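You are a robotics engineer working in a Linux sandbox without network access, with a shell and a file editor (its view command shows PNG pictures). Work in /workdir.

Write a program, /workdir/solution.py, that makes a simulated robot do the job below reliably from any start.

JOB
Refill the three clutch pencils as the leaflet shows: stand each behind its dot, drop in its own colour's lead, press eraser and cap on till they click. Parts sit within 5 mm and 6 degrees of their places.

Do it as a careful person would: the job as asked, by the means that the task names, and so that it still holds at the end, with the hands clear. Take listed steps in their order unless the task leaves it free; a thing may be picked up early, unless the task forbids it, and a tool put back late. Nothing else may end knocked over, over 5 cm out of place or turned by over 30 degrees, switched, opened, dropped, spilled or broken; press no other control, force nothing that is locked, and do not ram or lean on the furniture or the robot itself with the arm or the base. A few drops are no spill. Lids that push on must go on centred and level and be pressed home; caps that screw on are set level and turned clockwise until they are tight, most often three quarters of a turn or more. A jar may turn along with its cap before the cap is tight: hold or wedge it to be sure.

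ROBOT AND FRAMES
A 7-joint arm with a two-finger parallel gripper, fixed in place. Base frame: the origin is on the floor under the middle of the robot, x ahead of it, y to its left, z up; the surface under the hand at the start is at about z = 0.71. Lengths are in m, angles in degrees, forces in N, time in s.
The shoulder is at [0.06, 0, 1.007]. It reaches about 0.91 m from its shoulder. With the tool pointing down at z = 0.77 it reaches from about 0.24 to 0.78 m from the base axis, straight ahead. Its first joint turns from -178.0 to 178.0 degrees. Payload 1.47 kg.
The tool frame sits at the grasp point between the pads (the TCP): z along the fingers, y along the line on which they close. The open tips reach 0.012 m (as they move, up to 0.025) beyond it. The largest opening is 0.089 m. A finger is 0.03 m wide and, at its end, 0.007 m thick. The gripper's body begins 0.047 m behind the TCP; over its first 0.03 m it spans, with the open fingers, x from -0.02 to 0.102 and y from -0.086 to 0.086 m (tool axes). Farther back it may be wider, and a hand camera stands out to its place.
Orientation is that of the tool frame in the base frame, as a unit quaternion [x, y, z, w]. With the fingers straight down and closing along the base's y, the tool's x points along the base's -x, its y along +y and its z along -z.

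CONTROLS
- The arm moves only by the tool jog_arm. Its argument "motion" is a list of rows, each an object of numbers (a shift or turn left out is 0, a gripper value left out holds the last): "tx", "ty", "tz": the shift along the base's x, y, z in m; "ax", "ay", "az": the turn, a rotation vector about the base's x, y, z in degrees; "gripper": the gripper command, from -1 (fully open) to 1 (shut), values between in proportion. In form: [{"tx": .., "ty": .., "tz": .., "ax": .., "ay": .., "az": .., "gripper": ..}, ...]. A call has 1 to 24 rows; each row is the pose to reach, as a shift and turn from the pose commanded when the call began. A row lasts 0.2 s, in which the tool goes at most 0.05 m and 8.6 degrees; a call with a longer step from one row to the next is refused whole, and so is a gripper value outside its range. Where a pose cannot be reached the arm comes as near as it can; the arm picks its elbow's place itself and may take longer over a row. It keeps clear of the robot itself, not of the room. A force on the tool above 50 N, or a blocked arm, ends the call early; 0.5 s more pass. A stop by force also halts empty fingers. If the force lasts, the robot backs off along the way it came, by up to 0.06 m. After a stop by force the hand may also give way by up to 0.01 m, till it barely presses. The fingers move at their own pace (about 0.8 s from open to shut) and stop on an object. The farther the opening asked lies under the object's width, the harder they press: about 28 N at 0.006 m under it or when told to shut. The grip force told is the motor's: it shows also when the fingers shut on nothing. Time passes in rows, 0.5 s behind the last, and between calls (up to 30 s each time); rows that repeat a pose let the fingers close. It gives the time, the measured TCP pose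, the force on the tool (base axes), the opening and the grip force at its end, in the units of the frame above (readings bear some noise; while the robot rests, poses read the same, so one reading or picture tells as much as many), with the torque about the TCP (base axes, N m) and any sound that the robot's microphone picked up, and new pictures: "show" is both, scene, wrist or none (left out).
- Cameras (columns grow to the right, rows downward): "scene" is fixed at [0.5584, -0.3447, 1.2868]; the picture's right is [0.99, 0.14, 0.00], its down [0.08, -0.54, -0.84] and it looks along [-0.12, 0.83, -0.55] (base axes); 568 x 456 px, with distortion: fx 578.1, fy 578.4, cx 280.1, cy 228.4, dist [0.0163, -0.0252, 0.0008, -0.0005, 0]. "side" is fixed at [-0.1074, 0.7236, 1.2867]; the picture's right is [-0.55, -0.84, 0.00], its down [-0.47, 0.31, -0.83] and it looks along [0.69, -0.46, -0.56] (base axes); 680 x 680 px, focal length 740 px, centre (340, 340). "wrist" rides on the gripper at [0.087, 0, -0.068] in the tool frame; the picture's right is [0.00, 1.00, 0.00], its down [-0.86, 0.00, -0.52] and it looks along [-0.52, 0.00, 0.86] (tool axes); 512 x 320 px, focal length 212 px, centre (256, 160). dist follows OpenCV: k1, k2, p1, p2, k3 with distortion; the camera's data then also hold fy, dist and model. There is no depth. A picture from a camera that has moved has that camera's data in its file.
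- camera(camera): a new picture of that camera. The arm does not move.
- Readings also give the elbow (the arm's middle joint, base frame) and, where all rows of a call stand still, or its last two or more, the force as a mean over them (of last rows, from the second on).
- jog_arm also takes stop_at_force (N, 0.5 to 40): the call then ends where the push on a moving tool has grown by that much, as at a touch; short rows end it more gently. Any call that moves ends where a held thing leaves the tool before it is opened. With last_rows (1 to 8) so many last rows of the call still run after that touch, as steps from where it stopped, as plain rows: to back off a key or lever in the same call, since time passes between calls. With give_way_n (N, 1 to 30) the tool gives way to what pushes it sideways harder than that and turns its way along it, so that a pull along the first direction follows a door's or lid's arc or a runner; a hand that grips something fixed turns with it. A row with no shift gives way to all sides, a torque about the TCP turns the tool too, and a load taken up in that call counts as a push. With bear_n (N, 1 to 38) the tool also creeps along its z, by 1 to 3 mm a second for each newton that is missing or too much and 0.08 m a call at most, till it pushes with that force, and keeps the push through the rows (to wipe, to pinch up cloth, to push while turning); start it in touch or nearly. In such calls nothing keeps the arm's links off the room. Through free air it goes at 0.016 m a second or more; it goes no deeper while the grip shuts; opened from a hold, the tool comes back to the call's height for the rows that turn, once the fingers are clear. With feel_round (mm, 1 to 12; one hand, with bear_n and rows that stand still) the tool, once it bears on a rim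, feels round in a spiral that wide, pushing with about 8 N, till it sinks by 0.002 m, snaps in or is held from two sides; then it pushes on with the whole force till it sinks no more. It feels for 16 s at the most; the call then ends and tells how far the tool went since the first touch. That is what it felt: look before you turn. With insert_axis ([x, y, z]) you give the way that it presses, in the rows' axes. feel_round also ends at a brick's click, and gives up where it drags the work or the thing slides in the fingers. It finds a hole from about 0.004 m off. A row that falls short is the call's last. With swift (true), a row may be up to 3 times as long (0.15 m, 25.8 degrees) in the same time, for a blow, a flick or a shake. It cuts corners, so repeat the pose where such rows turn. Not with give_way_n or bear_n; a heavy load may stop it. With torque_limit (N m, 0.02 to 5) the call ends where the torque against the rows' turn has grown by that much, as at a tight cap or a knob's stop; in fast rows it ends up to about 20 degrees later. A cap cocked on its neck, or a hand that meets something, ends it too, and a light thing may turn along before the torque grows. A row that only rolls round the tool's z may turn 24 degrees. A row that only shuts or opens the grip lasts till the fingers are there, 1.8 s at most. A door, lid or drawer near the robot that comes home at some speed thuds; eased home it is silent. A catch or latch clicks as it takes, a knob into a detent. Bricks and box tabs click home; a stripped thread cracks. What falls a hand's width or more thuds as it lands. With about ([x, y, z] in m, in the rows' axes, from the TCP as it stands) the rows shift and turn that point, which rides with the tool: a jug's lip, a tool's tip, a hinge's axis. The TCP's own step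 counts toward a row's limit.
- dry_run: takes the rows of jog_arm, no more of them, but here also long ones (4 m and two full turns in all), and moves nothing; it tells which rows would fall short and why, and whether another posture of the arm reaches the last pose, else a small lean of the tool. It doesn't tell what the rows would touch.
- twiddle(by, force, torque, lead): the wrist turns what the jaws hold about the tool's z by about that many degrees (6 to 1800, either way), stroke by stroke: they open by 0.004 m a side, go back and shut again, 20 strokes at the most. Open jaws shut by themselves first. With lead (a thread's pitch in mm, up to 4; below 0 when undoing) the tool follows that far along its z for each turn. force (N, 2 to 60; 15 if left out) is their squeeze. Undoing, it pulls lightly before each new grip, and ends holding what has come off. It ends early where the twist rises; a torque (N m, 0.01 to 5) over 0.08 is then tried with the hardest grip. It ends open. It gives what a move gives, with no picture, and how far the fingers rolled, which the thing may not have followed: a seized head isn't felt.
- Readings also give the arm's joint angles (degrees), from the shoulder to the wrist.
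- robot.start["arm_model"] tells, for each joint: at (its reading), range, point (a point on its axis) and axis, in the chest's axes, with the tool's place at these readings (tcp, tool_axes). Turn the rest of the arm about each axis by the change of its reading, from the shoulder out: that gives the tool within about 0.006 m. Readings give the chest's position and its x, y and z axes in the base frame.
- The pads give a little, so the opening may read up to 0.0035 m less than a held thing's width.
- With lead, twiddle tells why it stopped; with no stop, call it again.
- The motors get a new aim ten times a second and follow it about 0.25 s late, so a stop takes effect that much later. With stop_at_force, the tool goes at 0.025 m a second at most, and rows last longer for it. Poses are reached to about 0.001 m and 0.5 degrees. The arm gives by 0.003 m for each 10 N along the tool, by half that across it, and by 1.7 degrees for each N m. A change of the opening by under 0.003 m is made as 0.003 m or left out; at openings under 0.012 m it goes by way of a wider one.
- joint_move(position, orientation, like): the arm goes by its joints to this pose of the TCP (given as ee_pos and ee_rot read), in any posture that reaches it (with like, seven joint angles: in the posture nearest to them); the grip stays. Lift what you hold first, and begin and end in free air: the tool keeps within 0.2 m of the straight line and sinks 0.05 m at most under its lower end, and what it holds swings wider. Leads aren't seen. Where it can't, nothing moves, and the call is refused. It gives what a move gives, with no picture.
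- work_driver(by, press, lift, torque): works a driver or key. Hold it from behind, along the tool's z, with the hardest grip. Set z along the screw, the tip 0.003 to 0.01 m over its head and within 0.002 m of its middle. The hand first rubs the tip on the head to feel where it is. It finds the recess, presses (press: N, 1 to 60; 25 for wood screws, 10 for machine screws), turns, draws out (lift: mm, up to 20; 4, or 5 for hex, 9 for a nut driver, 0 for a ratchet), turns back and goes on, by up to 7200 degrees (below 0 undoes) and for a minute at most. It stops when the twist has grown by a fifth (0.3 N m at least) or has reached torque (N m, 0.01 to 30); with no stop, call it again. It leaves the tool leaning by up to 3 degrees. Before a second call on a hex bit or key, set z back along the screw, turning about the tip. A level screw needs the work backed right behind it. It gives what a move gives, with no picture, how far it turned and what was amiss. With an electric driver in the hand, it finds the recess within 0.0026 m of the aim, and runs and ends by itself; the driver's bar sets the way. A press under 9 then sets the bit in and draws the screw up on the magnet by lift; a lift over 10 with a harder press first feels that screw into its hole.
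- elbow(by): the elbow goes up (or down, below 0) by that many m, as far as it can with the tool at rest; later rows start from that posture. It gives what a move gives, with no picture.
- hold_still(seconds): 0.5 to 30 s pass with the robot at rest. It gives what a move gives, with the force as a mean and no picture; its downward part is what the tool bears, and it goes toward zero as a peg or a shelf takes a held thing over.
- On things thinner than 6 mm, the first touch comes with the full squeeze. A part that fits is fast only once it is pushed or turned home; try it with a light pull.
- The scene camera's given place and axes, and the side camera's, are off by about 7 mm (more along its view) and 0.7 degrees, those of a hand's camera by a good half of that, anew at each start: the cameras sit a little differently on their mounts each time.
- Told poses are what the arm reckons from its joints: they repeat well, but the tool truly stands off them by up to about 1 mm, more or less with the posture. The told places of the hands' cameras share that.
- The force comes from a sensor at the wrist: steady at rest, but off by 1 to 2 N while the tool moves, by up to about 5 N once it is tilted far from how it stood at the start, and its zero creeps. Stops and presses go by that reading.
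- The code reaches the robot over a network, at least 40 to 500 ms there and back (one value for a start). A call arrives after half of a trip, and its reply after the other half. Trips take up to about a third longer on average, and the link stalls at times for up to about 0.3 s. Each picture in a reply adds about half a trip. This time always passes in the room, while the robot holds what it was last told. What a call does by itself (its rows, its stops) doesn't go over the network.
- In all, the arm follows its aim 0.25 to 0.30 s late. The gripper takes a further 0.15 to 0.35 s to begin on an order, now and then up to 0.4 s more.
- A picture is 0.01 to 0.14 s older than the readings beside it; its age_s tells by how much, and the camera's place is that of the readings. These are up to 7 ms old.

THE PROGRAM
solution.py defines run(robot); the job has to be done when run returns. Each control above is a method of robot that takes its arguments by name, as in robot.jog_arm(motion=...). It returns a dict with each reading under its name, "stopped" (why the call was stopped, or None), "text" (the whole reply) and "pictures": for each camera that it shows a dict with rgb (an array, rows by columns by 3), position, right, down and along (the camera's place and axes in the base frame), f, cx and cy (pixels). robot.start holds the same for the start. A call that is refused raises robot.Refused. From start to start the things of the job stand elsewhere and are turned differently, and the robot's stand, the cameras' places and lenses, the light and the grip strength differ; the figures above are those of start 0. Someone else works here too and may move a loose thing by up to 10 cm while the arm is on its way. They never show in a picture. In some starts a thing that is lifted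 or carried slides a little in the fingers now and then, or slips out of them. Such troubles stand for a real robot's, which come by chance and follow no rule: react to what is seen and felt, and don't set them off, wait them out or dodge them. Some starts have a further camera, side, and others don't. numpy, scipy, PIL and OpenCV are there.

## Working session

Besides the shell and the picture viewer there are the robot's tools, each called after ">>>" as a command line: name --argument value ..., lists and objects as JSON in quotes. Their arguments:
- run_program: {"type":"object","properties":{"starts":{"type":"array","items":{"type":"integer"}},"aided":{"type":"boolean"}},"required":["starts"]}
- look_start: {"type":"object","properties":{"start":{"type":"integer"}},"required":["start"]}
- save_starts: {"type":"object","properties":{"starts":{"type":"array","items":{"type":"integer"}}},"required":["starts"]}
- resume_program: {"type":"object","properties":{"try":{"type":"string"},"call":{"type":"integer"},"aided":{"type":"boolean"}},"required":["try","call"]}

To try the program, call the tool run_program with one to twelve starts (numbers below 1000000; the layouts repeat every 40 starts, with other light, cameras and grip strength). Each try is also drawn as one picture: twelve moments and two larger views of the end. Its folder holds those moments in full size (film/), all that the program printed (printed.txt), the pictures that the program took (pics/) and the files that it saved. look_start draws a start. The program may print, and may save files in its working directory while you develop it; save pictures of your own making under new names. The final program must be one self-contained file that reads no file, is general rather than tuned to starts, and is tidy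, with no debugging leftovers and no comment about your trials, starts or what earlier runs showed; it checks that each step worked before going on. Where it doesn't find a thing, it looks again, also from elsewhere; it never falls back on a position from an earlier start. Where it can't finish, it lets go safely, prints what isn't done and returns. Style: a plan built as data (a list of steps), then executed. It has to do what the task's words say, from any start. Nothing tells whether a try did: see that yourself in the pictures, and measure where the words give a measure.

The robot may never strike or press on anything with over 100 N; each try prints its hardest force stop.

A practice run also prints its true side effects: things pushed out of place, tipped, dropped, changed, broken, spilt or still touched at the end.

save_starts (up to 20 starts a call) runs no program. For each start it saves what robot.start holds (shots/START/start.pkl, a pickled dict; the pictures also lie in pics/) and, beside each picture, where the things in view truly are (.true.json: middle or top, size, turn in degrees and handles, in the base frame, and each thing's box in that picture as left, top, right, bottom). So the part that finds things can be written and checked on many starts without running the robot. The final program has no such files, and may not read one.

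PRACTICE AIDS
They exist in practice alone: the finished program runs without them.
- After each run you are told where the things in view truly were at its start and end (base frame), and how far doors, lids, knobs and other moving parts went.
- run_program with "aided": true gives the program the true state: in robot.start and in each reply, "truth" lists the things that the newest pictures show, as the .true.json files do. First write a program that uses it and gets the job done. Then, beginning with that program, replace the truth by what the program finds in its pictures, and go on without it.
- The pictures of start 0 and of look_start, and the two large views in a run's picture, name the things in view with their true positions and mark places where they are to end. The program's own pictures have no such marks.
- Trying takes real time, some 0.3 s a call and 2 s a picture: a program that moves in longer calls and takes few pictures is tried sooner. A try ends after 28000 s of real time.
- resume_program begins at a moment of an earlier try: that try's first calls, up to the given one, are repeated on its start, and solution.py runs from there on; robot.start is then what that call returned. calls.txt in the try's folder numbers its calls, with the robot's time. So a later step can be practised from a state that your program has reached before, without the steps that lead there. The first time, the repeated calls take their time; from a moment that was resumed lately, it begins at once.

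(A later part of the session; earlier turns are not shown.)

```bash
cd /workdir && cat src/e_world.py src/f_planner.py
```

```text
from e_vision import *


# --------------------------------------------------------------------------- the things on the table

TABLE = 0.71
WORK_AREA = np.array([0.45, 0.35, TABLE]), 0.6
MAP_CELL = 4 * MM


def lying_pose(kind, middle, yaw):
    return Pose(middle - heading(yaw) * LENGTH[kind] / 2, np.column_stack([heading(yaw + 90), UP, heading(yaw)]))


def map_cells(points):
    return ((points - WORK_AREA[0] + WORK_AREA[1])[:, :2] / MAP_CELL).astype(np.int32)


def nearest_views(views, point, others, count=4):
    seeing = [view for view in views if view.sees(point[None], view.depth(others))[0]]
    return sorted(seeing or views, key=lambda view: length(view.pose.pos - point))[:count]


def hollowness(view, cap):
    """Above 0 where the end at the cap's origin looks open: dark in the light that the paint absorbs, and rimmed."""
    out = unit(np.cross(cap.axis, np.cross(view.pose.pos - cap.middle, cap.axis)))

    def colour(heights, angles, radii):
        points = [cap.at(h * MM) + turn(cap.axis, a) @ out * r * MM for h, a, r in product(heights, angles, radii)]
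        return np.median(sample(view.rgb, view.project(np.array(points))), 0) + 2

    sides, absorbed = (75, 90, 105, 255, 270, 285), 1 if cap.colour == "pink" else 0
    dark = colour([0], range(0, 360, 30), (2, 3.5)) / colour((7, 12, 16, 21), (-30, -10, 10, 30), [7])
    rimmed = colour([0], sides, (2.5, 3.5)).sum() / colour([0], sides, [5.5]).sum()
    return math.log(0.2 / (dark[absorbed] * rimmed ** 2))


def right_way(thing, views, others):
    """Above 0 where a pencil's dark grip or a cap's mouth is at the end that its pose says, else below 0."""
    verdict = 0.0
    for way, sign in ((thing, 1), (thing.reversed(), -1)):
        if thing.kind == "pencil":
            grip, barrel = (pencil.pose.to_world(np.outer((0.03, 0.04, 0.05), UP)) for pencil in (way, way.reversed()))
            signs = [np.median(sample(view.hsv[2], view.project(barrel))) / (np.median(sample(view.hsv[2], view.project(grip))) + 1) - 1
                     for view in views if view.sees(np.vstack([grip, barrel]), view.depth(others)).all()]
        elif thing.kind == "cap":
            signs = [0.35 * hollowness(view, way) for view in views
                     if 0.4 < unit(way.middle - view.pose.pos) @ way.axis < 0.93
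                     and view.sees(np.array([way.at(0), way.middle + UP * RADIUS["cap"]]), view.depth(others)).all()]
        else:
            signs = []
        verdict += sign * np.clip(np.median(signs), -0.5, 0.5) if signs else 0.0
    return verdict


class Scene:
    """Where the things are, as the pictures have shown."""

    def __init__(self):
        self.things, self.table = [], TABLE
        self.dots, self.fitted, self.margins = [], [], np.ones((1, 1))

    def get(self, kind, colour=None):
        return next((thing for thing in self.things if (thing.kind, thing.colour) == (kind, colour)), None)

    def loose(self, kind, colour):
        return [thing for thing in self.without(*self.fitted) if (thing.kind, thing.colour) == (kind, colour)]

    def without(self, *things):
        return [thing for thing in self.things if thing not in things]

    def forget(self, *things):
        self.things = self.without(*things)

    def ground(self, point):
        """The height of the table or plate under the point."""
        heights = [self.table]
        for thing in self.things:
            if thing.kind in ("stand", "rack", "rest"):
                corners = thing.pieces[0].corners
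                if np.all(np.abs(thing.pose.to_local(point)[:2]) < corners.max(0)[:2]):
                    heights.append(thing.pose.pos[2] + corners[:, 2].max())
        return max(heights)

    def find_fixture(self, kind, views):
        others = [thing for thing in self.things if thing.kind in FIXTURES and thing.kind != kind]
        poses = [Pose(UP * self.table, turn(UP, yaw)) for yaw in range(0, 360, 4)]
        score, thing = Search(views, others, *WORK_AREA, 3 * MM).find(kind, None, poses)[0]
        thing, share = fit(thing, views, others, ON_TABLE)
        if score < 0.3 or share < 0.25:
            return False
        self.things = self.without(self.get(kind)) + [thing]
        return True

    def on_stand(self, hole, row=HOLE_ROW):
        return self.get("stand").pose.to_world(np.array([50 * (hole - 1), row, 56]) * MM)

    def read_dots(self, views):
        """Sets the colour of the dot in front of each hole; tells whether all three are plain to see."""
        dots = np.array([self.on_stand(hole, DOT_ROW) for hole in range(3)])
        seen = {colour: np.median([sample(view.shade(colour), view.project(dots)) for view in views], 0) for colour in COLOURS}
        self.dots = max(permutations(COLOURS), key=lambda order: sum(seen[c][hole] for hole, c in enumerate(order)))
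        return all(seen[colour][hole] > 0.3 for hole, colour in enumerate(self.dots))

    def add_rest(self):
        """The rest is under the pencils that lie well above the table."""
        pencils = [thing for thing in self.things if thing.kind == "pencil" and thing.middle[2] > self.table + 0.02]
        if pencils:
            nose = -unit(sum(pencil.axis * np.sign(pencil.axis @ pencils[0].axis) for pencil in pencils))
            middle = np.mean([pencil.at(66 * MM) for pencil in pencils], 0)
            self.things.append(Thing("rest", None, Pose(np.r_[middle[:2], self.table], turn(UP, bearing(nose)))))

    def map_table(self, views):
        """Notes how far each point of the table is from its edge and from things that aren't of the job."""
        search = Search(views, self.things, *WORK_AREA, MAP_CELL)
        known = cv2.medianBlur((search.plane("wood", self.table) > 0.3).astype(np.uint8), 3)
        for thing in self.things:
            foot = cv2.convexHull(map_cells(thing.pose.to_world(thing.corners)))
            cv2.polylines(cv2.fillConvexPoly(known, foot, 1), [foot], True, 1, 6)
        self.margins = cv2.distanceTransform(known, cv2.DIST_L2, 5) * MAP_CELL

    def margin(self, points):
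        """The least distance from the table's edge and from unknown things of those points that are low over it."""
        cells = np.clip(map_cells(points[points[:, 2] < self.table + 0.1]), 0, len(self.margins) - 1)
        return float(self.margins[cells[:, 1], cells[:, 0]].min(initial=1.0))

    def resting_poses(self, kind):
        """The ways in which a loose part may rest: the height of the ground under it, and its poses."""
        def lying(level):
            step = {"pencil": 6, "lead": 4}.get(kind, 20)
            return [lying_pose(kind, UP * (level + RADIUS[kind]), yaw) for yaw in range(0, 180, step)]

        table, rack, rest, stand = self.table + np.array([0, 11, 6, 56]) * MM
        ways = [(level, lying(level)) for level in (table, rack, rest, stand)]
        if kind == "pencil":
            return [(rest, lying(table + 21 * MM))] + ways if self.get("rest") else [(table, lying(table + 21 * MM))]
        if kind == "eraser":
            return ways[:3] + [(table, [Pose(UP * (table + LENGTH[kind]), np.diag([-1.0, 1.0, -1.0]))])]
        return ways + [(level, [Pose(UP * level, np.eye(3))]) for level in (table, rack)]

    def bears(self, thing, level):
        """Whether the ground under the thing is at that level."""
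        return any(abs(self.ground(thing.middle + 3 * MM * heading(a)) - level) < 3 * MM for a in range(0, 360, 60))

    def racked(self, kind, colour):
        """A part of the kind in each of the rack's places for it."""
        y, z = {"lead": (50, 11), "eraser": (0, 5), "cap": (-50, 11)}[kind]
        return [Thing(kind, colour, Pose(self.get("rack").pose.to_world(np.array([x, y, z]) * MM), np.eye(3)))
                for x in (-45, 0, 45)]

    def places(self, kind, colour, views, others, middle, reach, cell, count):
        """The likeliest places of a loose part, best first, each with the best guesses of how it rests there."""
        search = Search(views, others, middle, reach, cell, ("leaflet", "stand") if kind == "eraser" else ("leaflet",))
        found, places = [], []
        for level, poses in self.resting_poses(kind):
            found += [(score, thing) for score, thing in search.find(kind, colour, poses, count)
                      if score > 0.25 and self.bears(thing, level)]
        if kind != "pencil":
            near = [thing for thing in self.racked(kind, colour) if length((thing.middle - middle)[:2]) < reach]
            found += [(1.0, thing) for thing in near if likeness(thing, views, others) > 0.25]
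        for _, thing in sorted(found, key=lambda pair: -pair[0]):
            place = next((p for p in places if length(p[0].middle - thing.middle) < 3 * MM + LENGTH[kind] / 2), None)
            if place:
                place.append(thing)
            else:
                places.append([thing])
        return [place[:4] for place in places[:count]]

    def judge(self, guesses, views, others, likely_axis=(0, 0, 0)):
        """The merit and the fitted pose of the guess that looks best, either way round; none for one sunk in a solid."""
        results = []
        for guess in guesses:
            for way in (guess, guess.reversed()) if guess.lying or guess.kind == "cap" else (guess,):
                way, merit = match(way, views, others, LOOSE)
                merit *= all(other.distance(way.pose.to_world(way.corners)) > -1.5 * MM
                             for other in others if other.kind in ("stand", "leaflet", "pencil"))
                sense = right_way(way, views, others) + 0.2 * (min(way.axis[2], 0) + way.axis @ likely_axis)
                results.append((merit + 0.3 * sense, merit, way))
        return max(results, key=lambda result: result[0])[1:]

    def find_loose(self, kind, colour, views, count=1):
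        """Adds up to that many parts of the kind that the views show."""
        places = self.places(kind, colour, views, self.things, *WORK_AREA, 2 * MM, 3 * count)
        judged = [self.judge(place, nearest_views(views, place[0].middle, self.things), self.things) for place in places]
        log("  loose", kind, colour, *["%.2f %s z%.0f" % (m, (t.middle * 1000).round(), t.axis[2]) for m, t in judged if m > 0.3])  # dev
        self.things += [thing for merit, thing in sorted(judged, key=lambda pair: -pair[0])[:count] if merit > 0.4]

    def find_parts(self, kind, colour, views):
        """Adds the loose parts of the kind and colour that the views show; of erasers, the doubtful ones too."""
        if kind == "lead":
            tubes = self.racked(kind, colour)
            near = nearest_views(views, tubes[1].top, self.things)
            lead, share = max((fit(tube, near, self.things, SEATED) for tube in tubes), key=lambda pair: pair[1])
            if share > 0.35:
                return self.things.append(lead)
        return self.find_loose(kind, colour, views, 4 if kind == "eraser" else 1)

    def examine(self, thing, views, likely_axis):
        """Sets the pose of a loose part by close views; tells whether it is still there."""
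        others = self.without(thing)
        places = self.places(thing.kind, thing.colour, views, others, thing.middle, LENGTH[thing.kind] / 2 + 0.03, MM, 2)
        merit, near = self.judge([thing] + [guess for place in places for guess in place], views, others, likely_axis)
        there = merit > 0.45 or merit > 0.25 and shows_bare(near, views, others, 0.4)
        if there:
            thing.pose = near.pose
        log("  examine", thing, merit, thing.middle * 1000, "yaw %.0f z %.2f" % (bearing(thing.axis), thing.axis[2]), "rw", right_way(thing, views, others))  # dev
        return there
from e_world import *


# --------------------------------------------------------------------------- planning

BERTH = {"leaflet": 1.5 * MM, "backdrop": 12 * MM, "stand": 1.5 * MM, "rack": 0.3 * MM, "rest": 1.5 * MM,
         "pencil": 2 * MM, "lead": 3 * MM, "eraser": 0.5 * MM, "cap": 0.5 * MM}
# How much of each part may stay free below the fingertips, in mm, the best first.
FREE_END = {"pencil": (57, 52, 64, 75), "lead": (58, 50, 68), "eraser": (8.5,), "cap": (11.5, 8.5)}
# Where else along its length it may be held, in mm.
SPARE_GRIP = {"pencil": (63, 35, 90, 20, 108), "lead": (48, 25, 70, 8, 87), "eraser": (12.5, 7.5, 3), "cap": (14, 5, 22)}
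# How far from the middle of the pads it may then sit, in mm; and the hand's leans and its tilts away from the arm.
SPARE_EDGES = (0, -6, 6, -9, 9, -11, 11, -12.5, 12.5, -14, 14, -15, 15, -16, 16)
SPARE_SLANTS = [(0, 4), (0, 8), (0, 12)] + [(lean, 0) for lean in (0, 5, -5, 9, -9, 12, -12, 25, -25, 40)]
# The leans of the hand for taking a lying and a standing part, and what each costs.
LYING_LEANS = {45: 0.0, 37: 0.2, 55: 0.4, 30: 0.5, 26: 1.0, 65: 1.2, 18: 2.0, -30: 1.6, -26: 1.8, -37: 2.0, -18: 2.2, -10: 2.6}
STANDING_LEANS = {15: 0.0, 0: 0.3, 30: 0.5, -15: 1.0, 45: 1.2}
# Heights over the table for carrying: as low as things allow, or above all of them but the leaflet.
LOW_LEVELS, HIGH_LEVEL = (0.025, 0.045, 0.065, 0.09), 0.175
LOW_STEP = 0.012
MOST_STRAIN = 6.0
FAILED = math.inf, None


def cheapest(options, judge, usual=0.6):
    """The lowest cost and the best result of judge(option) -> (extra cost, result) over (cost, option) pairs."""
    lowest, best = FAILED
    for cost, option in sorted(options, key=lambda pair: pair[0]):
        if cost + usual >= lowest:
            break
        extra, result = judge(option)
        if cost + extra < lowest:
            lowest, best = cost + extra, result
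    return lowest, best


def upright_lean(held):
    """The lean of the hand at which the part in it stands upright."""
    return math.degrees(math.atan2(held.axis[0], -held.axis[2]))


def fitting_holds(part, ground):
    """Costs and poses of the hand that take a part so that it can be set in, lower end first."""
    tip = fingertip(2 * RADIUS[part.kind])
    for rank, free in enumerate(np.array(FREE_END[part.kind]) * MM):
        if part.lying:
            for lean, cost in LYING_LEANS.items():
                way, slope = np.sign(lean), math.radians(abs(lean))
                height = max(free, (6.8 + 2.2 / math.tan(slope)) * MM)
                depth = min(part.at(height)[2] - ground - 0.3 * MM, 12 * MM)
                run = min(depth / math.sin(slope), 2 * FINGER_EDGE)
                outlet = way * (run - FINGER_EDGE), 0, tip - (depth - run * math.sin(slope)) / math.cos(slope)
                if height < LENGTH[part.kind] - 4.5 * MM:
                    yield cost + rank / 2, pose_with(outlet, part.at(height), hand_axes(bearing(-way * part.axis), lean))
        elif part.axis[2] > 0:
            for side, (lean, cost), edge in product(range(0, 360, 15), STANDING_LEANS.items(), (0, -10, 10)):
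                yield (cost + rank / 2 + abs(edge) / 40,
                       pose_with((edge * MM, 0, tip), part.at(free), hand_axes(side, lean)))


def spare_holds(part, ground, sides, outward):
    """Costs and poses of the hand that take a part anyhow, to lay it down elsewhere."""
    for side, (lean, tilt), (rank, height) in product(sides, SPARE_SLANTS, enumerate(SPARE_GRIP[part.kind])):
        rot = turn(heading(outward - 90), tilt) @ hand_axes(side, lean)
        skew = math.degrees(math.asin(min(abs(rot[:, 1] @ part.axis), 1.0)))
        if rank and (skew > 45 or not part.lying):
            continue
        if not part.lying:
            contacts = np.array([part.middle - UP * (LENGTH[part.kind] / 2 - 4 * MM)])
        elif skew > 45:
            contacts = np.array([part.at(0), part.top])
        else:
            contacts = np.array([part.at(height * MM)])
        width = LENGTH[part.kind] if skew > 45 else 2 * RADIUS[part.kind]
        middle, tip = contacts.mean(0), fingertip(width)
        corners = np.array(list(product((-FINGER_EDGE, FINGER_EDGE), np.array([-1, 1]) * (width / 2 + 10 * MM), [tip])))
        for edge in np.array(SPARE_EDGES if part.lying else (-11,)) * MM:
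            pose = pose_with((edge, 0, tip), middle, rot)
            pose.pos += rot[:, 2] * min((pose.to_world(corners)[:, 2].min() - ground - 0.3 * MM) / -rot[2, 2], 12 * MM)
            local = pose.to_local(contacts)
            margin = min(FINGER_EDGE - np.abs(local[:, 0]).max(), tip - local[:, 2].max())
            if margin > (-1.2 if skew > 45 else 0.3) * MM:
                awry = min(skew, 90 - skew) / 25 + abs(lean) / 40 + tilt / 15 + rank * 0.7
                yield 3 * math.exp(-margin / (1.5 * MM)) + awry, pose


@dataclass
class Station:
    """A pose to work in, with the fingers' opening; the hand comes down to it from a pose above everything."""
    pose: Pose
    opening: float
    above: Pose
    posture: np.ndarray


class Planner:
    """Finds poses and ways that keep the hand off the things of the scene."""

    def __init__(self, start, camera, scene):
        self.kinematics, self.camera, self.scene, self.shunned = Kinematics(start), camera, scene, []

    def outward(self, point):
        return bearing(point - self.kinematics.shoulder)

    def obstacles(self):
        leaflet = self.scene.get("leaflet")
        return self.scene.things + ([Thing("backdrop", None, leaflet.pose)] if leaflet else [])

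    @staticmethod
    def cloud(opening, held=None):
        hand = hand_cloud(round(opening, 3))
        return hand if held is None else np.vstack([hand, held.pose.to_world(held.corners)])

    def room(self, pose, cloud, ignore=()):
        """The free space between the hand and the things, less the berth that each is given; below 0 where there is none."""
        points, free = pose.to_world(cloud), 0.03
        for thing in sorted(self.obstacles(), key=lambda thing: length(thing.middle - pose.pos)):
            if free >= 0 and thing not in ignore:
                low = points[points[:, 2] < thing.pose.pos[2] + thing.bounds[1, 2] + 0.03]
                free = min(free, thing.distance(low) - BERTH[thing.kind])
        return free

    def forearm_room(self, posture):
        elbow, wrist, _ = self.kinematics.forward(posture)
        line = np.linspace(elbow[0], wrist[0], 8)
        return min([line[:, 2].min() - self.scene.table - 0.08] +
                   [thing.distance(line, 0.2) - 0.075 for thing in self.obstacles()])

    def reaches(self, pose):
        return self.kinematics.posture(pose)[1] < MOST_STRAIN

    def above(self, pose, cloud, level=HIGH_LEVEL):
        """The pose raised till the hand and its load are over the level."""
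        return pose.shifted(UP * max(0.0, self.scene.table + level - pose.to_world(cloud)[:, 2].min()))

    def station(self, pose, opening, held=None, ignore=(), room=0.0, floor=0.0):
        """The cost of working in the pose, and its station."""
        if any(length(pose.pos - p.pos) < 0.04 and length(turn_vector(pose.rot @ p.rot.T)) < 20 for p in self.shunned):
            return FAILED
        hand = self.cloud(opening)
        if pose.to_world(hand)[:, 2].min() < self.scene.table + floor - 0.3 * MM:
            return FAILED
        free = self.room(pose, hand, ignore) - room
        if free < 0:
            return FAILED
        posture, strain = self.kinematics.posture(pose)
        if strain > MOST_STRAIN or self.forearm_room(posture) < 0:
            return FAILED
        above = self.above(pose, self.cloud(opening, held))
        high_posture, high_strain = self.kinematics.posture(above, posture)
        if high_posture is None or np.abs(high_posture - posture).max() > 70:
            return FAILED
        risk = 3 * math.exp(-free / (1.5 * MM)) + 6 * (room > 0 and self.scene.margin(pose.to_world(hand)) < 5 * MM)
        return max(strain, high_strain) + risk, Station(pose, opening, above, high_posture)

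    def route(self, start, goal, cloud):
        """A clear way by the joints, as a list of postures: straight, or else with the arm drawn back and up."""
        back = np.array([0, -1.0, 0, 0, 0, 0, 0])
        ways = [[goal]] + [[(start + goal) / 2 + by * back, goal] for by in (10, 25)]
        for way in ways + [[start + by * back, goal + by * back, goal] for by in (12, 25, 40)]:
            legs = zip([start] + way, way)
            path = np.vstack([np.linspace(a, b, int(np.abs(b - a).max() / 8) + 2)[1:] for a, b in legs])[:-1]
            poses = self.kinematics.forward(path)[2] if len(path) else []
            if all(p.to_world(cloud)[:, 2].min() > self.scene.table + 0.12 and self.room(p, cloud) > 8 * MM for p in poses):
                return way
        return []

    def line_to(self, station, pose, joints):
        """Poses that lead straight to the station, turning as the joints would."""
        count = int(max(length(station.pose.pos - pose.pos) / LOW_STEP, np.abs(station.posture - joints).sum() / 6.5)) + 2
        turning = self.kinematics.forward(np.linspace(joints, station.posture, count))[2]
        return [Pose(pos, tool.rot) for pos, tool in zip(np.linspace(pose.pos, station.pose.pos, count), turning)]

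    @staticmethod
    def line_toward(thing, pose):
        """Poses that lead level, without turning, to a hand's width from the thing."""
        shift = (thing.pose.pos - pose.pos) * [1, 1, 0]
        line = [pose.shifted(unit(shift) * run) for run in np.arange(0, length(shift), LOW_STEP)]
        return list(takewhile(lambda p: thing.distance(np.array([[*p.pos[:2], thing.pose.pos[2]]]), 0.1) > 0.07, line))

    def low_way(self, line, cloud):
        """The line's poses, no higher than need be and as far as there is room, so that what slips out stays near."""
        def clear(pose):
            return self.reaches(pose) and self.room(pose, cloud) > 8 * MM and self.scene.margin(pose.to_world(cloud)) > 5 * MM

        best = []
        for level in LOW_LEVELS:
            if len(best) < len(line):
                best = max(best, list(takewhile(clear, (self.above(pose, cloud, level) for pose in line))), key=len)
        return best

    def hidden(self, pose, target):
        """Whether something else stands between the hand's camera and the target."""
        eye = pose.to_world(self.camera.mount.pos)
        return any(thing.distance(target[None]) > 3 * MM and thing.hides(eye, target[None], 2 * MM)[0]
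                   for thing in self.scene.things)

    def viewpoint(self, target, side, height, distance, floor):
        """A station from which the camera sees the target, about from that bearing, elevation and distance."""
        grips = [hand_axes(s, lean) for s in range(0, 360, 20) for lean in (-30, -15, 0, 15, 30, 45, 60, 75)]
        cameras = np.array(grips) @ self.camera.mount.rot
        options = []
        for aside, higher in product((0, -20, 20, -45, 45, -80, 80, 180), (0, 15, -15, 30)):
            elevation = math.radians(np.clip(height + higher, 25, 90))
            out = heading(side + aside) * math.cos(elevation) + UP * math.sin(elevation)
            x, y, z = (-out @ cameras).T
            off = (abs(aside) * math.cos(math.radians(height)) + abs(higher)) / 12.0
            for i in np.flatnonzero((np.abs(x) < 0.5 * z) & (y > -0.5 * z) & (y < 0.15 * z)):
                options += [(off + 3 * (x[i] ** 2 + (y[i] + 0.1) ** 2) + 6 * math.log(far),
                             (target + out * distance * far, grips[i])) for far in (1, 1.2, 1.5, 2, 2.6)]

        def judge(option):
            eye, rot = option
            cost, station = self.station(pose_with(self.camera.mount.pos, eye, rot), WIDE_OPEN, room=14 * MM, floor=floor)
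            return cost + 6 * bool(station and self.hidden(station.pose, target)), station

        return cheapest(options, judge)[1]

    def setting(self, held, seat, ignore=(), floor=9 * MM):
        """The cost and the station for holding the part upright with its lower end at the seat."""
        lean, opening = upright_lean(held), 2 * RADIUS[held.kind] + 12 * MM
        options = [(0.0, pose_with(held.pose.pos, seat, hand_axes(side, lean))) for side in range(0, 360, 15)]
        return cheapest(options, lambda pose: self.station(pose, opening, held, ignore, floor=floor))

    def grasp(self, part, pose):
        """The cost and the station for taking the part in that pose, with the fingers as wide as there is room."""
        spread = pose.to_local(part.pose.to_world(part.corners))[:, 1]
        options = [(cost, 2 * np.abs(spread).max() + spare * MM) for spare, cost in ((14, 0.0), (8, 0.5), (4.5, 1.5))]
        if self.room(pose, self.cloud(options[-1][1]), [part]) < 0:
            return FAILED
        cost, station = cheapest(options, lambda opening: self.station(pose, opening, part.posed(pose.seeing(part.pose)), [part]))
        return cost + 2 * bool(station and self.hidden(pose.shifted(UP * 0.03), part.middle)), station

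    def fitting_grasp(self, part, seat, ignore=()):
        """The best station for taking the part so that it can then be set in at the seat."""
        settings = {}

        def judge(pose):
            cost, station = self.grasp(part, pose)
            if station:
                held = part.posed(pose.seeing(part.pose))
                key = round(upright_lean(held) / 5), *np.round(held.pose.pos / (4 * MM))
                if key not in settings:
                    settings[key] = self.setting(held, seat, ignore, 15 * MM)[0]
                cost += settings[key]
            return cost, station

        return cheapest(fitting_holds(part, self.scene.ground(part.middle)), judge)[1]

    def spare_grasp(self, part):
        """The best station for taking the part across or along itself, or along the edge of a fixture beside it."""
        if not part.lying:
            sides = range(0, 360, 15)
        elif LENGTH[part.kind] > 0.04:
            sides = bearing(part.axis) + np.array([0, 180])
        else:
            beside = [thing for thing in self.scene.things if thing.kind in FIXTURES and thing.distance(part.middle[None]) < 0.025]
            lines = [part.axis] + [thing.pose.rot[:, 0] for thing in beside]
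            sides = [bearing(line) + twist for line in lines for twist in (0, 90, 180, 270)]
        holds = spare_holds(part, self.scene.ground(part.middle), sides, self.outward(part.middle))
        return cheapest(holds, lambda pose: self.grasp(part, pose))[1]

    def parking(self, held, opening, near):
        """A station for laying the part down on bare table, where it is easy to take."""
        half, spots = LENGTH[held.kind] / 2, []
        for x, y in product(np.arange(-WORK_AREA[1], WORK_AREA[1], 0.024), repeat=2):
            spot = np.r_[WORK_AREA[0][:2] + (x, y), self.scene.table]
            margin = self.scene.margin(spot[None])
            free = margin > 0.04 and min(thing.distance(spot[None] + UP * 4 * MM, 0.2) for thing in self.obstacles()) - half
            if free > 0.015:
                cramped = max(0.0, 0.1 + half - margin) / 0.02 + max(0.0, 0.055 - free) / 0.015
                stretch = abs(length((spot - self.kinematics.shoulder)[:2]) - 0.54) / 0.1
                spots.append((cramped + stretch + length((spot - near)[:2]) / 0.2, spot))
        spots = sorted(spots, key=lambda pair: pair[0])[:40]
        level = upright_lean(held) - 90 * np.sign(upright_lean(held))
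        cloud, options = self.cloud(opening, held), []
        for lean in (level, 0, 12, -12, 25, -25, 40, 55, 65):
            pose = Pose(np.zeros(3), hand_axes(0, lean))
            part, lowest = held.posed(pose.carrying(held.pose)), pose.to_world(cloud)[:, 2].min()
            fall, steep = part.middle[2] - lowest - RADIUS[part.kind], abs(part.axis[2])
            if steep > 0.75 or fall > 0.025 + half * steep:
                continue
            for (cost, spot), aside in product(spots, (0, 30, -30, 60, -60, 90, -90, 180)):
                spin = turn(UP, self.outward(spot) + aside - bearing(-part.axis))
                options.append((cost + fall / (1.5 * MM) + 2 * steep + abs(aside) / 50,
                                Pose(spot - spin @ np.r_[part.middle[:2], lowest], spin @ pose.rot)))

        def judge(pose):
            cost, station = self.station(pose, opening + 8 * MM, held, room=8 * MM, floor=-2 * MM)
            if station:
                part = held.posed(pose.carrying(held.pose))
                laid = lying_pose(part.kind, np.r_[part.middle[:2], self.scene.table + RADIUS[part.kind]], bearing(part.axis))
                holds = [hold for hold in fitting_holds(part.posed(laid), self.scene.table) if hold[0] < 1]
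                cost += min(cheapest(holds, lambda hold: self.station(hold, 0.03, room=10 * MM, floor=-MM))[0], 8)
            return cost, station

        return cheapest(options, judge, 1.2)[1]
```

```bash
cd /workdir && sed -n 1,330p src/g_worker.py
```

```text
from f_planner import *


# --------------------------------------------------------------------------- moving and looking

EMPTY = 2 * MM


class Slipped(Trouble):
    """The part has left the fingers."""

    def __init__(self, part):
        super().__init__(f"{part} slipped out of the fingers")
        self.part = part


class Blocked(Trouble):
    """The hand didn't get to a station."""


class Missing(Trouble):
    """No search has shown the part within reach of the fingers."""


class Mover:
    """Takes the hand, and the part in it, from station to station."""

    def __init__(self, robot):
        self.arm, self.camera, self.scene = Arm(robot), Camera(robot.start), Scene()
        self.planner = Planner(robot.start, self.camera, self.scene)
        self.held, self.last_seen = None, {}

    @property
    def load(self):
        """The held part, in the world."""
        return self.held.posed(self.arm.pose.carrying(self.held.pose))

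    @property
    def cloud(self):
        return self.planner.cloud(self.arm.opening, self.held)

    def check_hold(self):
        if self.held and self.arm.opening < EMPTY:
            lost, self.held = self.load, None
            self.last_seen[lost.kind, lost.colour] = lost.middle
            raise Slipped(lost)

    def move(self, pose, step=0.03, stop_at_force=None):
        stopped = self.arm.move(pose, step, stop_at_force)
        self.check_hold()
        return stopped

    def open(self, opening):
        if self.held or abs(self.arm.opening - opening) > 2 * MM:
            self.held = None
            self.arm.grip(opening)

    def rise(self):
        above = self.planner.above(self.arm.pose, self.cloud)
        if above.pos[2] > self.arm.pose.pos[2] + 0.04:
            self.move(self.arm.pose.shifted(UP * 0.03), 0.01)
        if above.pos[2] > self.arm.pose.pos[2] + 3 * MM:
            self.move(above)

    def give_up(self, station, why):
        self.planner.shunned.append(station.pose)
        raise Blocked(why)

    def swing(self, pose, posture):
        """One leg of a route; in short pieces where the robot finds no way for the whole of it."""
        if not self.arm.swing(pose, posture):
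            postures = np.linspace(self.arm.joints, posture, 6)[1:]
            for piece, like in zip(self.planner.kinematics.forward(postures)[2][:-1] + [pose], postures):
                if not self.arm.swing(piece, like):
                    self.move(piece)
                self.check_hold()
        self.check_hold()

    def arrive(self, station, pose):
        miss = self.arm.pose.seeing(pose)
        if length(miss.pos) > 0.01 or length(turn_vector(miss.rot)) > 5:
            self.give_up(station, "the arm found no way there")

    def travel(self, station):
        """Goes up, and over to the pose above the station."""
        self.rise()
        dev_drop(self, 0)  # dev
        way = self.planner.route(self.arm.joints, station.posture, self.cloud)
        for posture in way:
            self.swing(station.above if posture is way[-1] else self.planner.kinematics.forward(posture)[2][0], posture)
        dev_drop(self, 1)  # dev
        self.arrive(station, station.above)

    def go_low(self, line):
        """Follows the line low over the table as far as there is room; gives the poses that it has gone through."""
        way = self.planner.low_way(line, self.cloud)
        log("  low way", len(way), len(line), way and way[-1].to_world(self.cloud)[:, 2].min() * 1000 - 710)  # dev
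        if way:
            self.move(way[0], 0.01)
            self.arm.follow(way[1:])
            self.check_hold()
        return way

    def carry(self, station):
        """Takes the held part to over the station, as far as possible by a low way."""
        line = self.planner.line_to(station, self.arm.pose, self.arm.joints)
        way = self.go_low(line)
        if len(way) == len(line):
            self.arrive(station, way[-1])
        else:
            self.travel(station)

    def lower(self, station, pose, step=0.03):
        """Goes through free air to a pose near the station."""
        if length(pose.pos - self.arm.pose.pos) > MM:
            self.move(pose, step, 8)
        if length(pose.pos - self.arm.pose.pos) > 2.5 * MM:
            log("  short by", (pose.pos - self.arm.pose.pos) * 1000)  # dev
            self.give_up(station, "the hand met something or fell short")

    def shoot(self):
        rgb = self.arm.picture()
        self.check_hold()
        view = View(self.camera, rgb, self.arm.pose, self.arm.opening, self.held)
        dump(sys._getframe(1).f_code.co_name, view, self.scene.things, self.held)  # dev
        return view

    def shoot_from(self, stations):
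        """Pictures from those of the stations that the hand gets to."""
        views = []
        for station in filter(None, stations):
            try:
                self.travel(station)
                self.open(WIDE_OPEN)
                self.lower(station, station.pose)
                views.append(self.shoot())
            except Trouble:
                log("  no view:", sys.exc_info()[1])  # dev
                self.rise()
        return views

    def look(self, target, distance, angles, floor=0.02):
        """Pictures of the target from about those bearings (0 is from beyond it) and elevations."""
        outward = self.planner.outward(target)
        return self.shoot_from(self.planner.viewpoint(target, outward + side, height, distance, floor)
                               for side, height in angles)

    def look_round(self, target, turned=0):
        return self.look(np.r_[target[:2], self.scene.table + 0.03], 0.26,
                         ((110 + turned, 60), (180 + turned, 80), (-110 + turned, 60)), 0.12)

    def sweep(self, bearings, reach=0.45):
        """Pictures from high above the table."""
        foot = self.planner.kinematics.shoulder * [1, 1, 0]
        poses = [pose_with(self.camera.mount.pos, foot + heading(b) * reach + UP * (self.scene.table + 0.45), hand_axes(b, 40))
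                 for b in bearings]
        return self.shoot_from(self.planner.station(pose, WIDE_OPEN)[1] for pose in poses)


# --------------------------------------------------------------------------- finding things

class Finder(Mover):
    """Keeps the scene up to date."""

    SWEEPS = ((45, 75, 15), (60, 30, 0, 90), (105, -15, -45))

    def __init__(self, robot):
        super().__init__(robot)
        self.undisturbed, self.parked = [], None

    def find_fixtures(self):
        """Finds the stand, the leaflet and the rack from above; gives the views."""
        views = []
        for bearings in self.SWEEPS:
            views += self.sweep(bearings)
            found = {kind: bool(views) and self.scene.find_fixture(kind, views) for kind in ("stand", "leaflet", "rack")}
            if all(found.values()):
                break
        if not (found["stand"] and found["rack"]):
            raise Trouble("the stand or the rack isn't to be seen")
        return views

    def survey(self):
        scene = self.scene
        scene.things = []
        sweeps, stand = self.find_fixtures(), scene.get("stand")
        close = self.look(stand.at(0.056), 0.2, ((180, 60), (110, 55), (40, 70), (0, 90), (-40, 70), (-110, 55)), 0.115)
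        exact, miss = calibrate(self.camera, sweeps + close, stand)
        log("calibrated", miss, (self.camera.mount.pos - self.camera.told_mount.pos) * 1000, exact.pose.pos * 1000)  # dev
        sweeps, close = ([View(self.camera, v.raw, v.tool, v.opening) for v in views] for views in (sweeps, close))
        stand.pose, scene.table = exact.pose, exact.pose.pos[2]
        if miss > 0.6 or not scene.read_dots(close or sweeps):
            raise Trouble("the stand's dots aren't clear")
        scene.find_fixture("leaflet", sweeps)
        views = sweeps + self.look_round(scene.get("rack").pose.pos)
        scene.find_fixture("rack", views)
        for colour in COLOURS:
            scene.find_loose("pencil", colour, views)
        scene.add_rest()
        for kind, colour in list(product(("lead", "cap"), COLOURS)) + [("eraser", None)]:
            scene.find_parts(kind, colour, views)
        scene.map_table(views)
        self.undisturbed = [thing for thing in scene.things
                            if thing.kind in ("pencil", "lead") and thing.middle[2] > scene.table + 0.02]

    def search(self, kind, colour, effort):
        """Looks anew for a part: where it was last, then all over the table and from other sides."""
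        log("  search", kind, colour, effort)  # dev
        places = [self.last_seen.get((kind, colour), self.scene.get("rack").pose.pos)]
        if effort:
            places += [thing.pose.pos for thing in self.scene.things if thing.kind in ("stand", "rack", "rest")]
        views = self.sweep(self.SWEEPS[min(effort, 2) - 1]) if effort else []
        for place in places:
            views += self.look_round(place, 45 * effort)
        if effort == 1 and views:
            self.scene.find_fixture("rack", views)
        self.scene.find_parts(kind, colour, views)

    def confirm(self, part):
        """Whether a part is there, by close pictures unless it is a long one that hasn't left its holder."""
        if part in self.undisturbed:
            return True
        along = bearing(part.axis) - self.planner.outward(part.middle) if part.lying else 0
        if part.kind == "cap" and part.lying:
            views = self.look(part.middle, 0.12, ((along, 42), (along + 180, 42)))
        else:
            views = self.look(part.middle, 0.12 + LENGTH[part.kind], [(along + side, 70 if part.lying else 50) for side in (90, -90)])
        return bool(views) and self.scene.examine(part, views, part.axis * (part is self.parked))

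    def miss(self, part):
        self.last_seen[part.kind, part.colour] = part.middle
        self.scene.forget(part)

    def locate(self, kind, colour):
        """Yields the parts of the kind and colour that are there, searching ever more widely."""
        for effort in range(4):
            for part in self.scene.loose(kind, colour):
                if self.confirm(part):
                    yield part
                else:
                    self.miss(part)
            if effort < 3:
                self.search(kind, colour, effort)


# --------------------------------------------------------------------------- taking things and laying them down

def following(pose, old, new):
    """The hand's pose, shifted and turned about the vertical as the part has been."""
    height = (pose.to_world((0, 0, 0.02)) - old.pose.pos) @ old.axis
    spin = turn(UP, bearing(new.axis) - bearing(old.axis)) if old.lying else np.eye(3)
    return Pose(new.at(height) + spin @ (pose.pos - old.at(height)), spin @ pose.rot)


def between_pads(held, opening):
    """The part as the closing fingers have set it: in the middle, and square to them."""
    lengthwise = LENGTH[held.kind] < 0.04 and opening > (LENGTH[held.kind] + 2 * RADIUS[held.kind]) / 2
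    axis = held.axis * ([0, 1, 0] if lengthwise else [1, 0, 1])
    height = LENGTH[held.kind] / 2 if lengthwise else np.clip(((0, 0, 0.02) - held.pose.pos) @ held.axis, 0, LENGTH[held.kind])
    rot = shortest_turn(held.axis, axis) @ held.pose.rot
    return held.posed(pose_with((0, 0, height), held.at(height) * [1, 0, 1], rot))


class Handler(Finder):
    """Picks parts up, by way of a clear spot where they lie awkwardly."""

    def last_look(self, part, station):
        """Hovers over the part; gives the pose for taking it as it lies now, if the fingers have room there."""
        hover = station.pose.shifted(UP * 0.03)
        roomy = self.planner.room(hover, self.planner.cloud(0.04), [part]) > 0
        self.open(max(0.04 * roomy, station.opening))
        self.lower(station, hover)
        views, others = [self.shoot()], self.scene.without(part)
        if not views[0].sees(part.middle[None], views[0].depth(others))[0]:
            log("  last look blind")  # dev
            return station.pose
        near, merit = match(part, views, others, NUDGED, (6, 4, 3, 2))
        log("  last look", merit, (near.middle - part.middle) * 1000, wrap(bearing(near.axis) - bearing(part.axis)) * part.lying)  # dev
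        if length(near.middle - part.middle) > 5 * MM or not (merit > 0.3 or shows_bare(near, views, others, 0.3)):
            self.miss(part)
            raise Trouble(f"{part} isn't where it was")
        pose, part.pose = following(station.pose, part, near), near.pose
        return pose if self.planner.room(pose, self.planner.cloud(station.opening), [part]) > -0.5 * MM else station.pose

    def pick(self, part, station):
        self.travel(station)
        pose = self.last_look(part, station)
        self.open(station.opening)
        self.lower(station, pose.shifted(UP * 0.016))
        self.lower(station, pose.shifted(UP * 0.004), 0.002)
        ground = self.scene.ground(part.middle)
        if pose.to_world(self.cloud)[:, 2].min() < ground + 1.2 * MM:
            touched = self.move(pose.shifted(UP * -0.003), MM, 2.5)
            error = touched * (pose.to_world(self.cloud)[:, 2].min() - ground + self.arm.pose.pos[2] - pose.pos[2])
            log("  touch", touched, error * 1000, (self.arm.pose.pos - pose.pos) * 1000)  # dev
            if error > 2 * MM:
                self.give_up(station, f"the fingers came down on something beside {part}")
            part.pose = part.pose.shifted(UP * error)
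        else:
            self.lower(station, pose, MM)
        self.arm.grip(0.0)
        log("  gripped", part, self.arm.opening * 1000, (self.arm.pose.pos - pose.pos) * 1000)  # dev
        if self.arm.opening < EMPTY:
            self.open(station.opening)
            self.miss(part)
            raise Trouble(f"the fingers missed {part}")
        self.held = between_pads(part.posed(self.arm.pose.seeing(part.pose)), self.arm.opening)
        self.scene.forget(part)

    def park(self):
        """Lays the held part down on bare table."""
        station = self.planner.parking(self.held, self.arm.opening, self.arm.pose.pos)
        if not station:
            raise Trouble(f"there is no room to lay {self.held} down")
        log("  park at", station.pose.pos * 1000)  # dev
        self.carry(station)
        self.move(station.pose.shifted(UP * 0.008), 0.005, 5)
        if not self.move(station.pose.shifted(UP * -0.006), MM, 2.5):
            self.give_up(station, "there is no table under the hand")
        part = self.load
        self.open(station.opening)
        middle = np.r_[part.middle[:2], self.scene.table + RADIUS[part.kind]]
        self.parked = part.posed(lying_pose(part.kind, middle, bearing(part.axis)))
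        self.scene.things.insert(0, self.parked)
        self.rise()

    def choose(self, kind, colour, seat, ignore):
        """A part that the fingers have room at, the station for taking it, and whether it can be set in as taken."""
        for part in self.locate(kind, colour):
            fitting = self.planner.fitting_grasp(part, seat, ignore)
```

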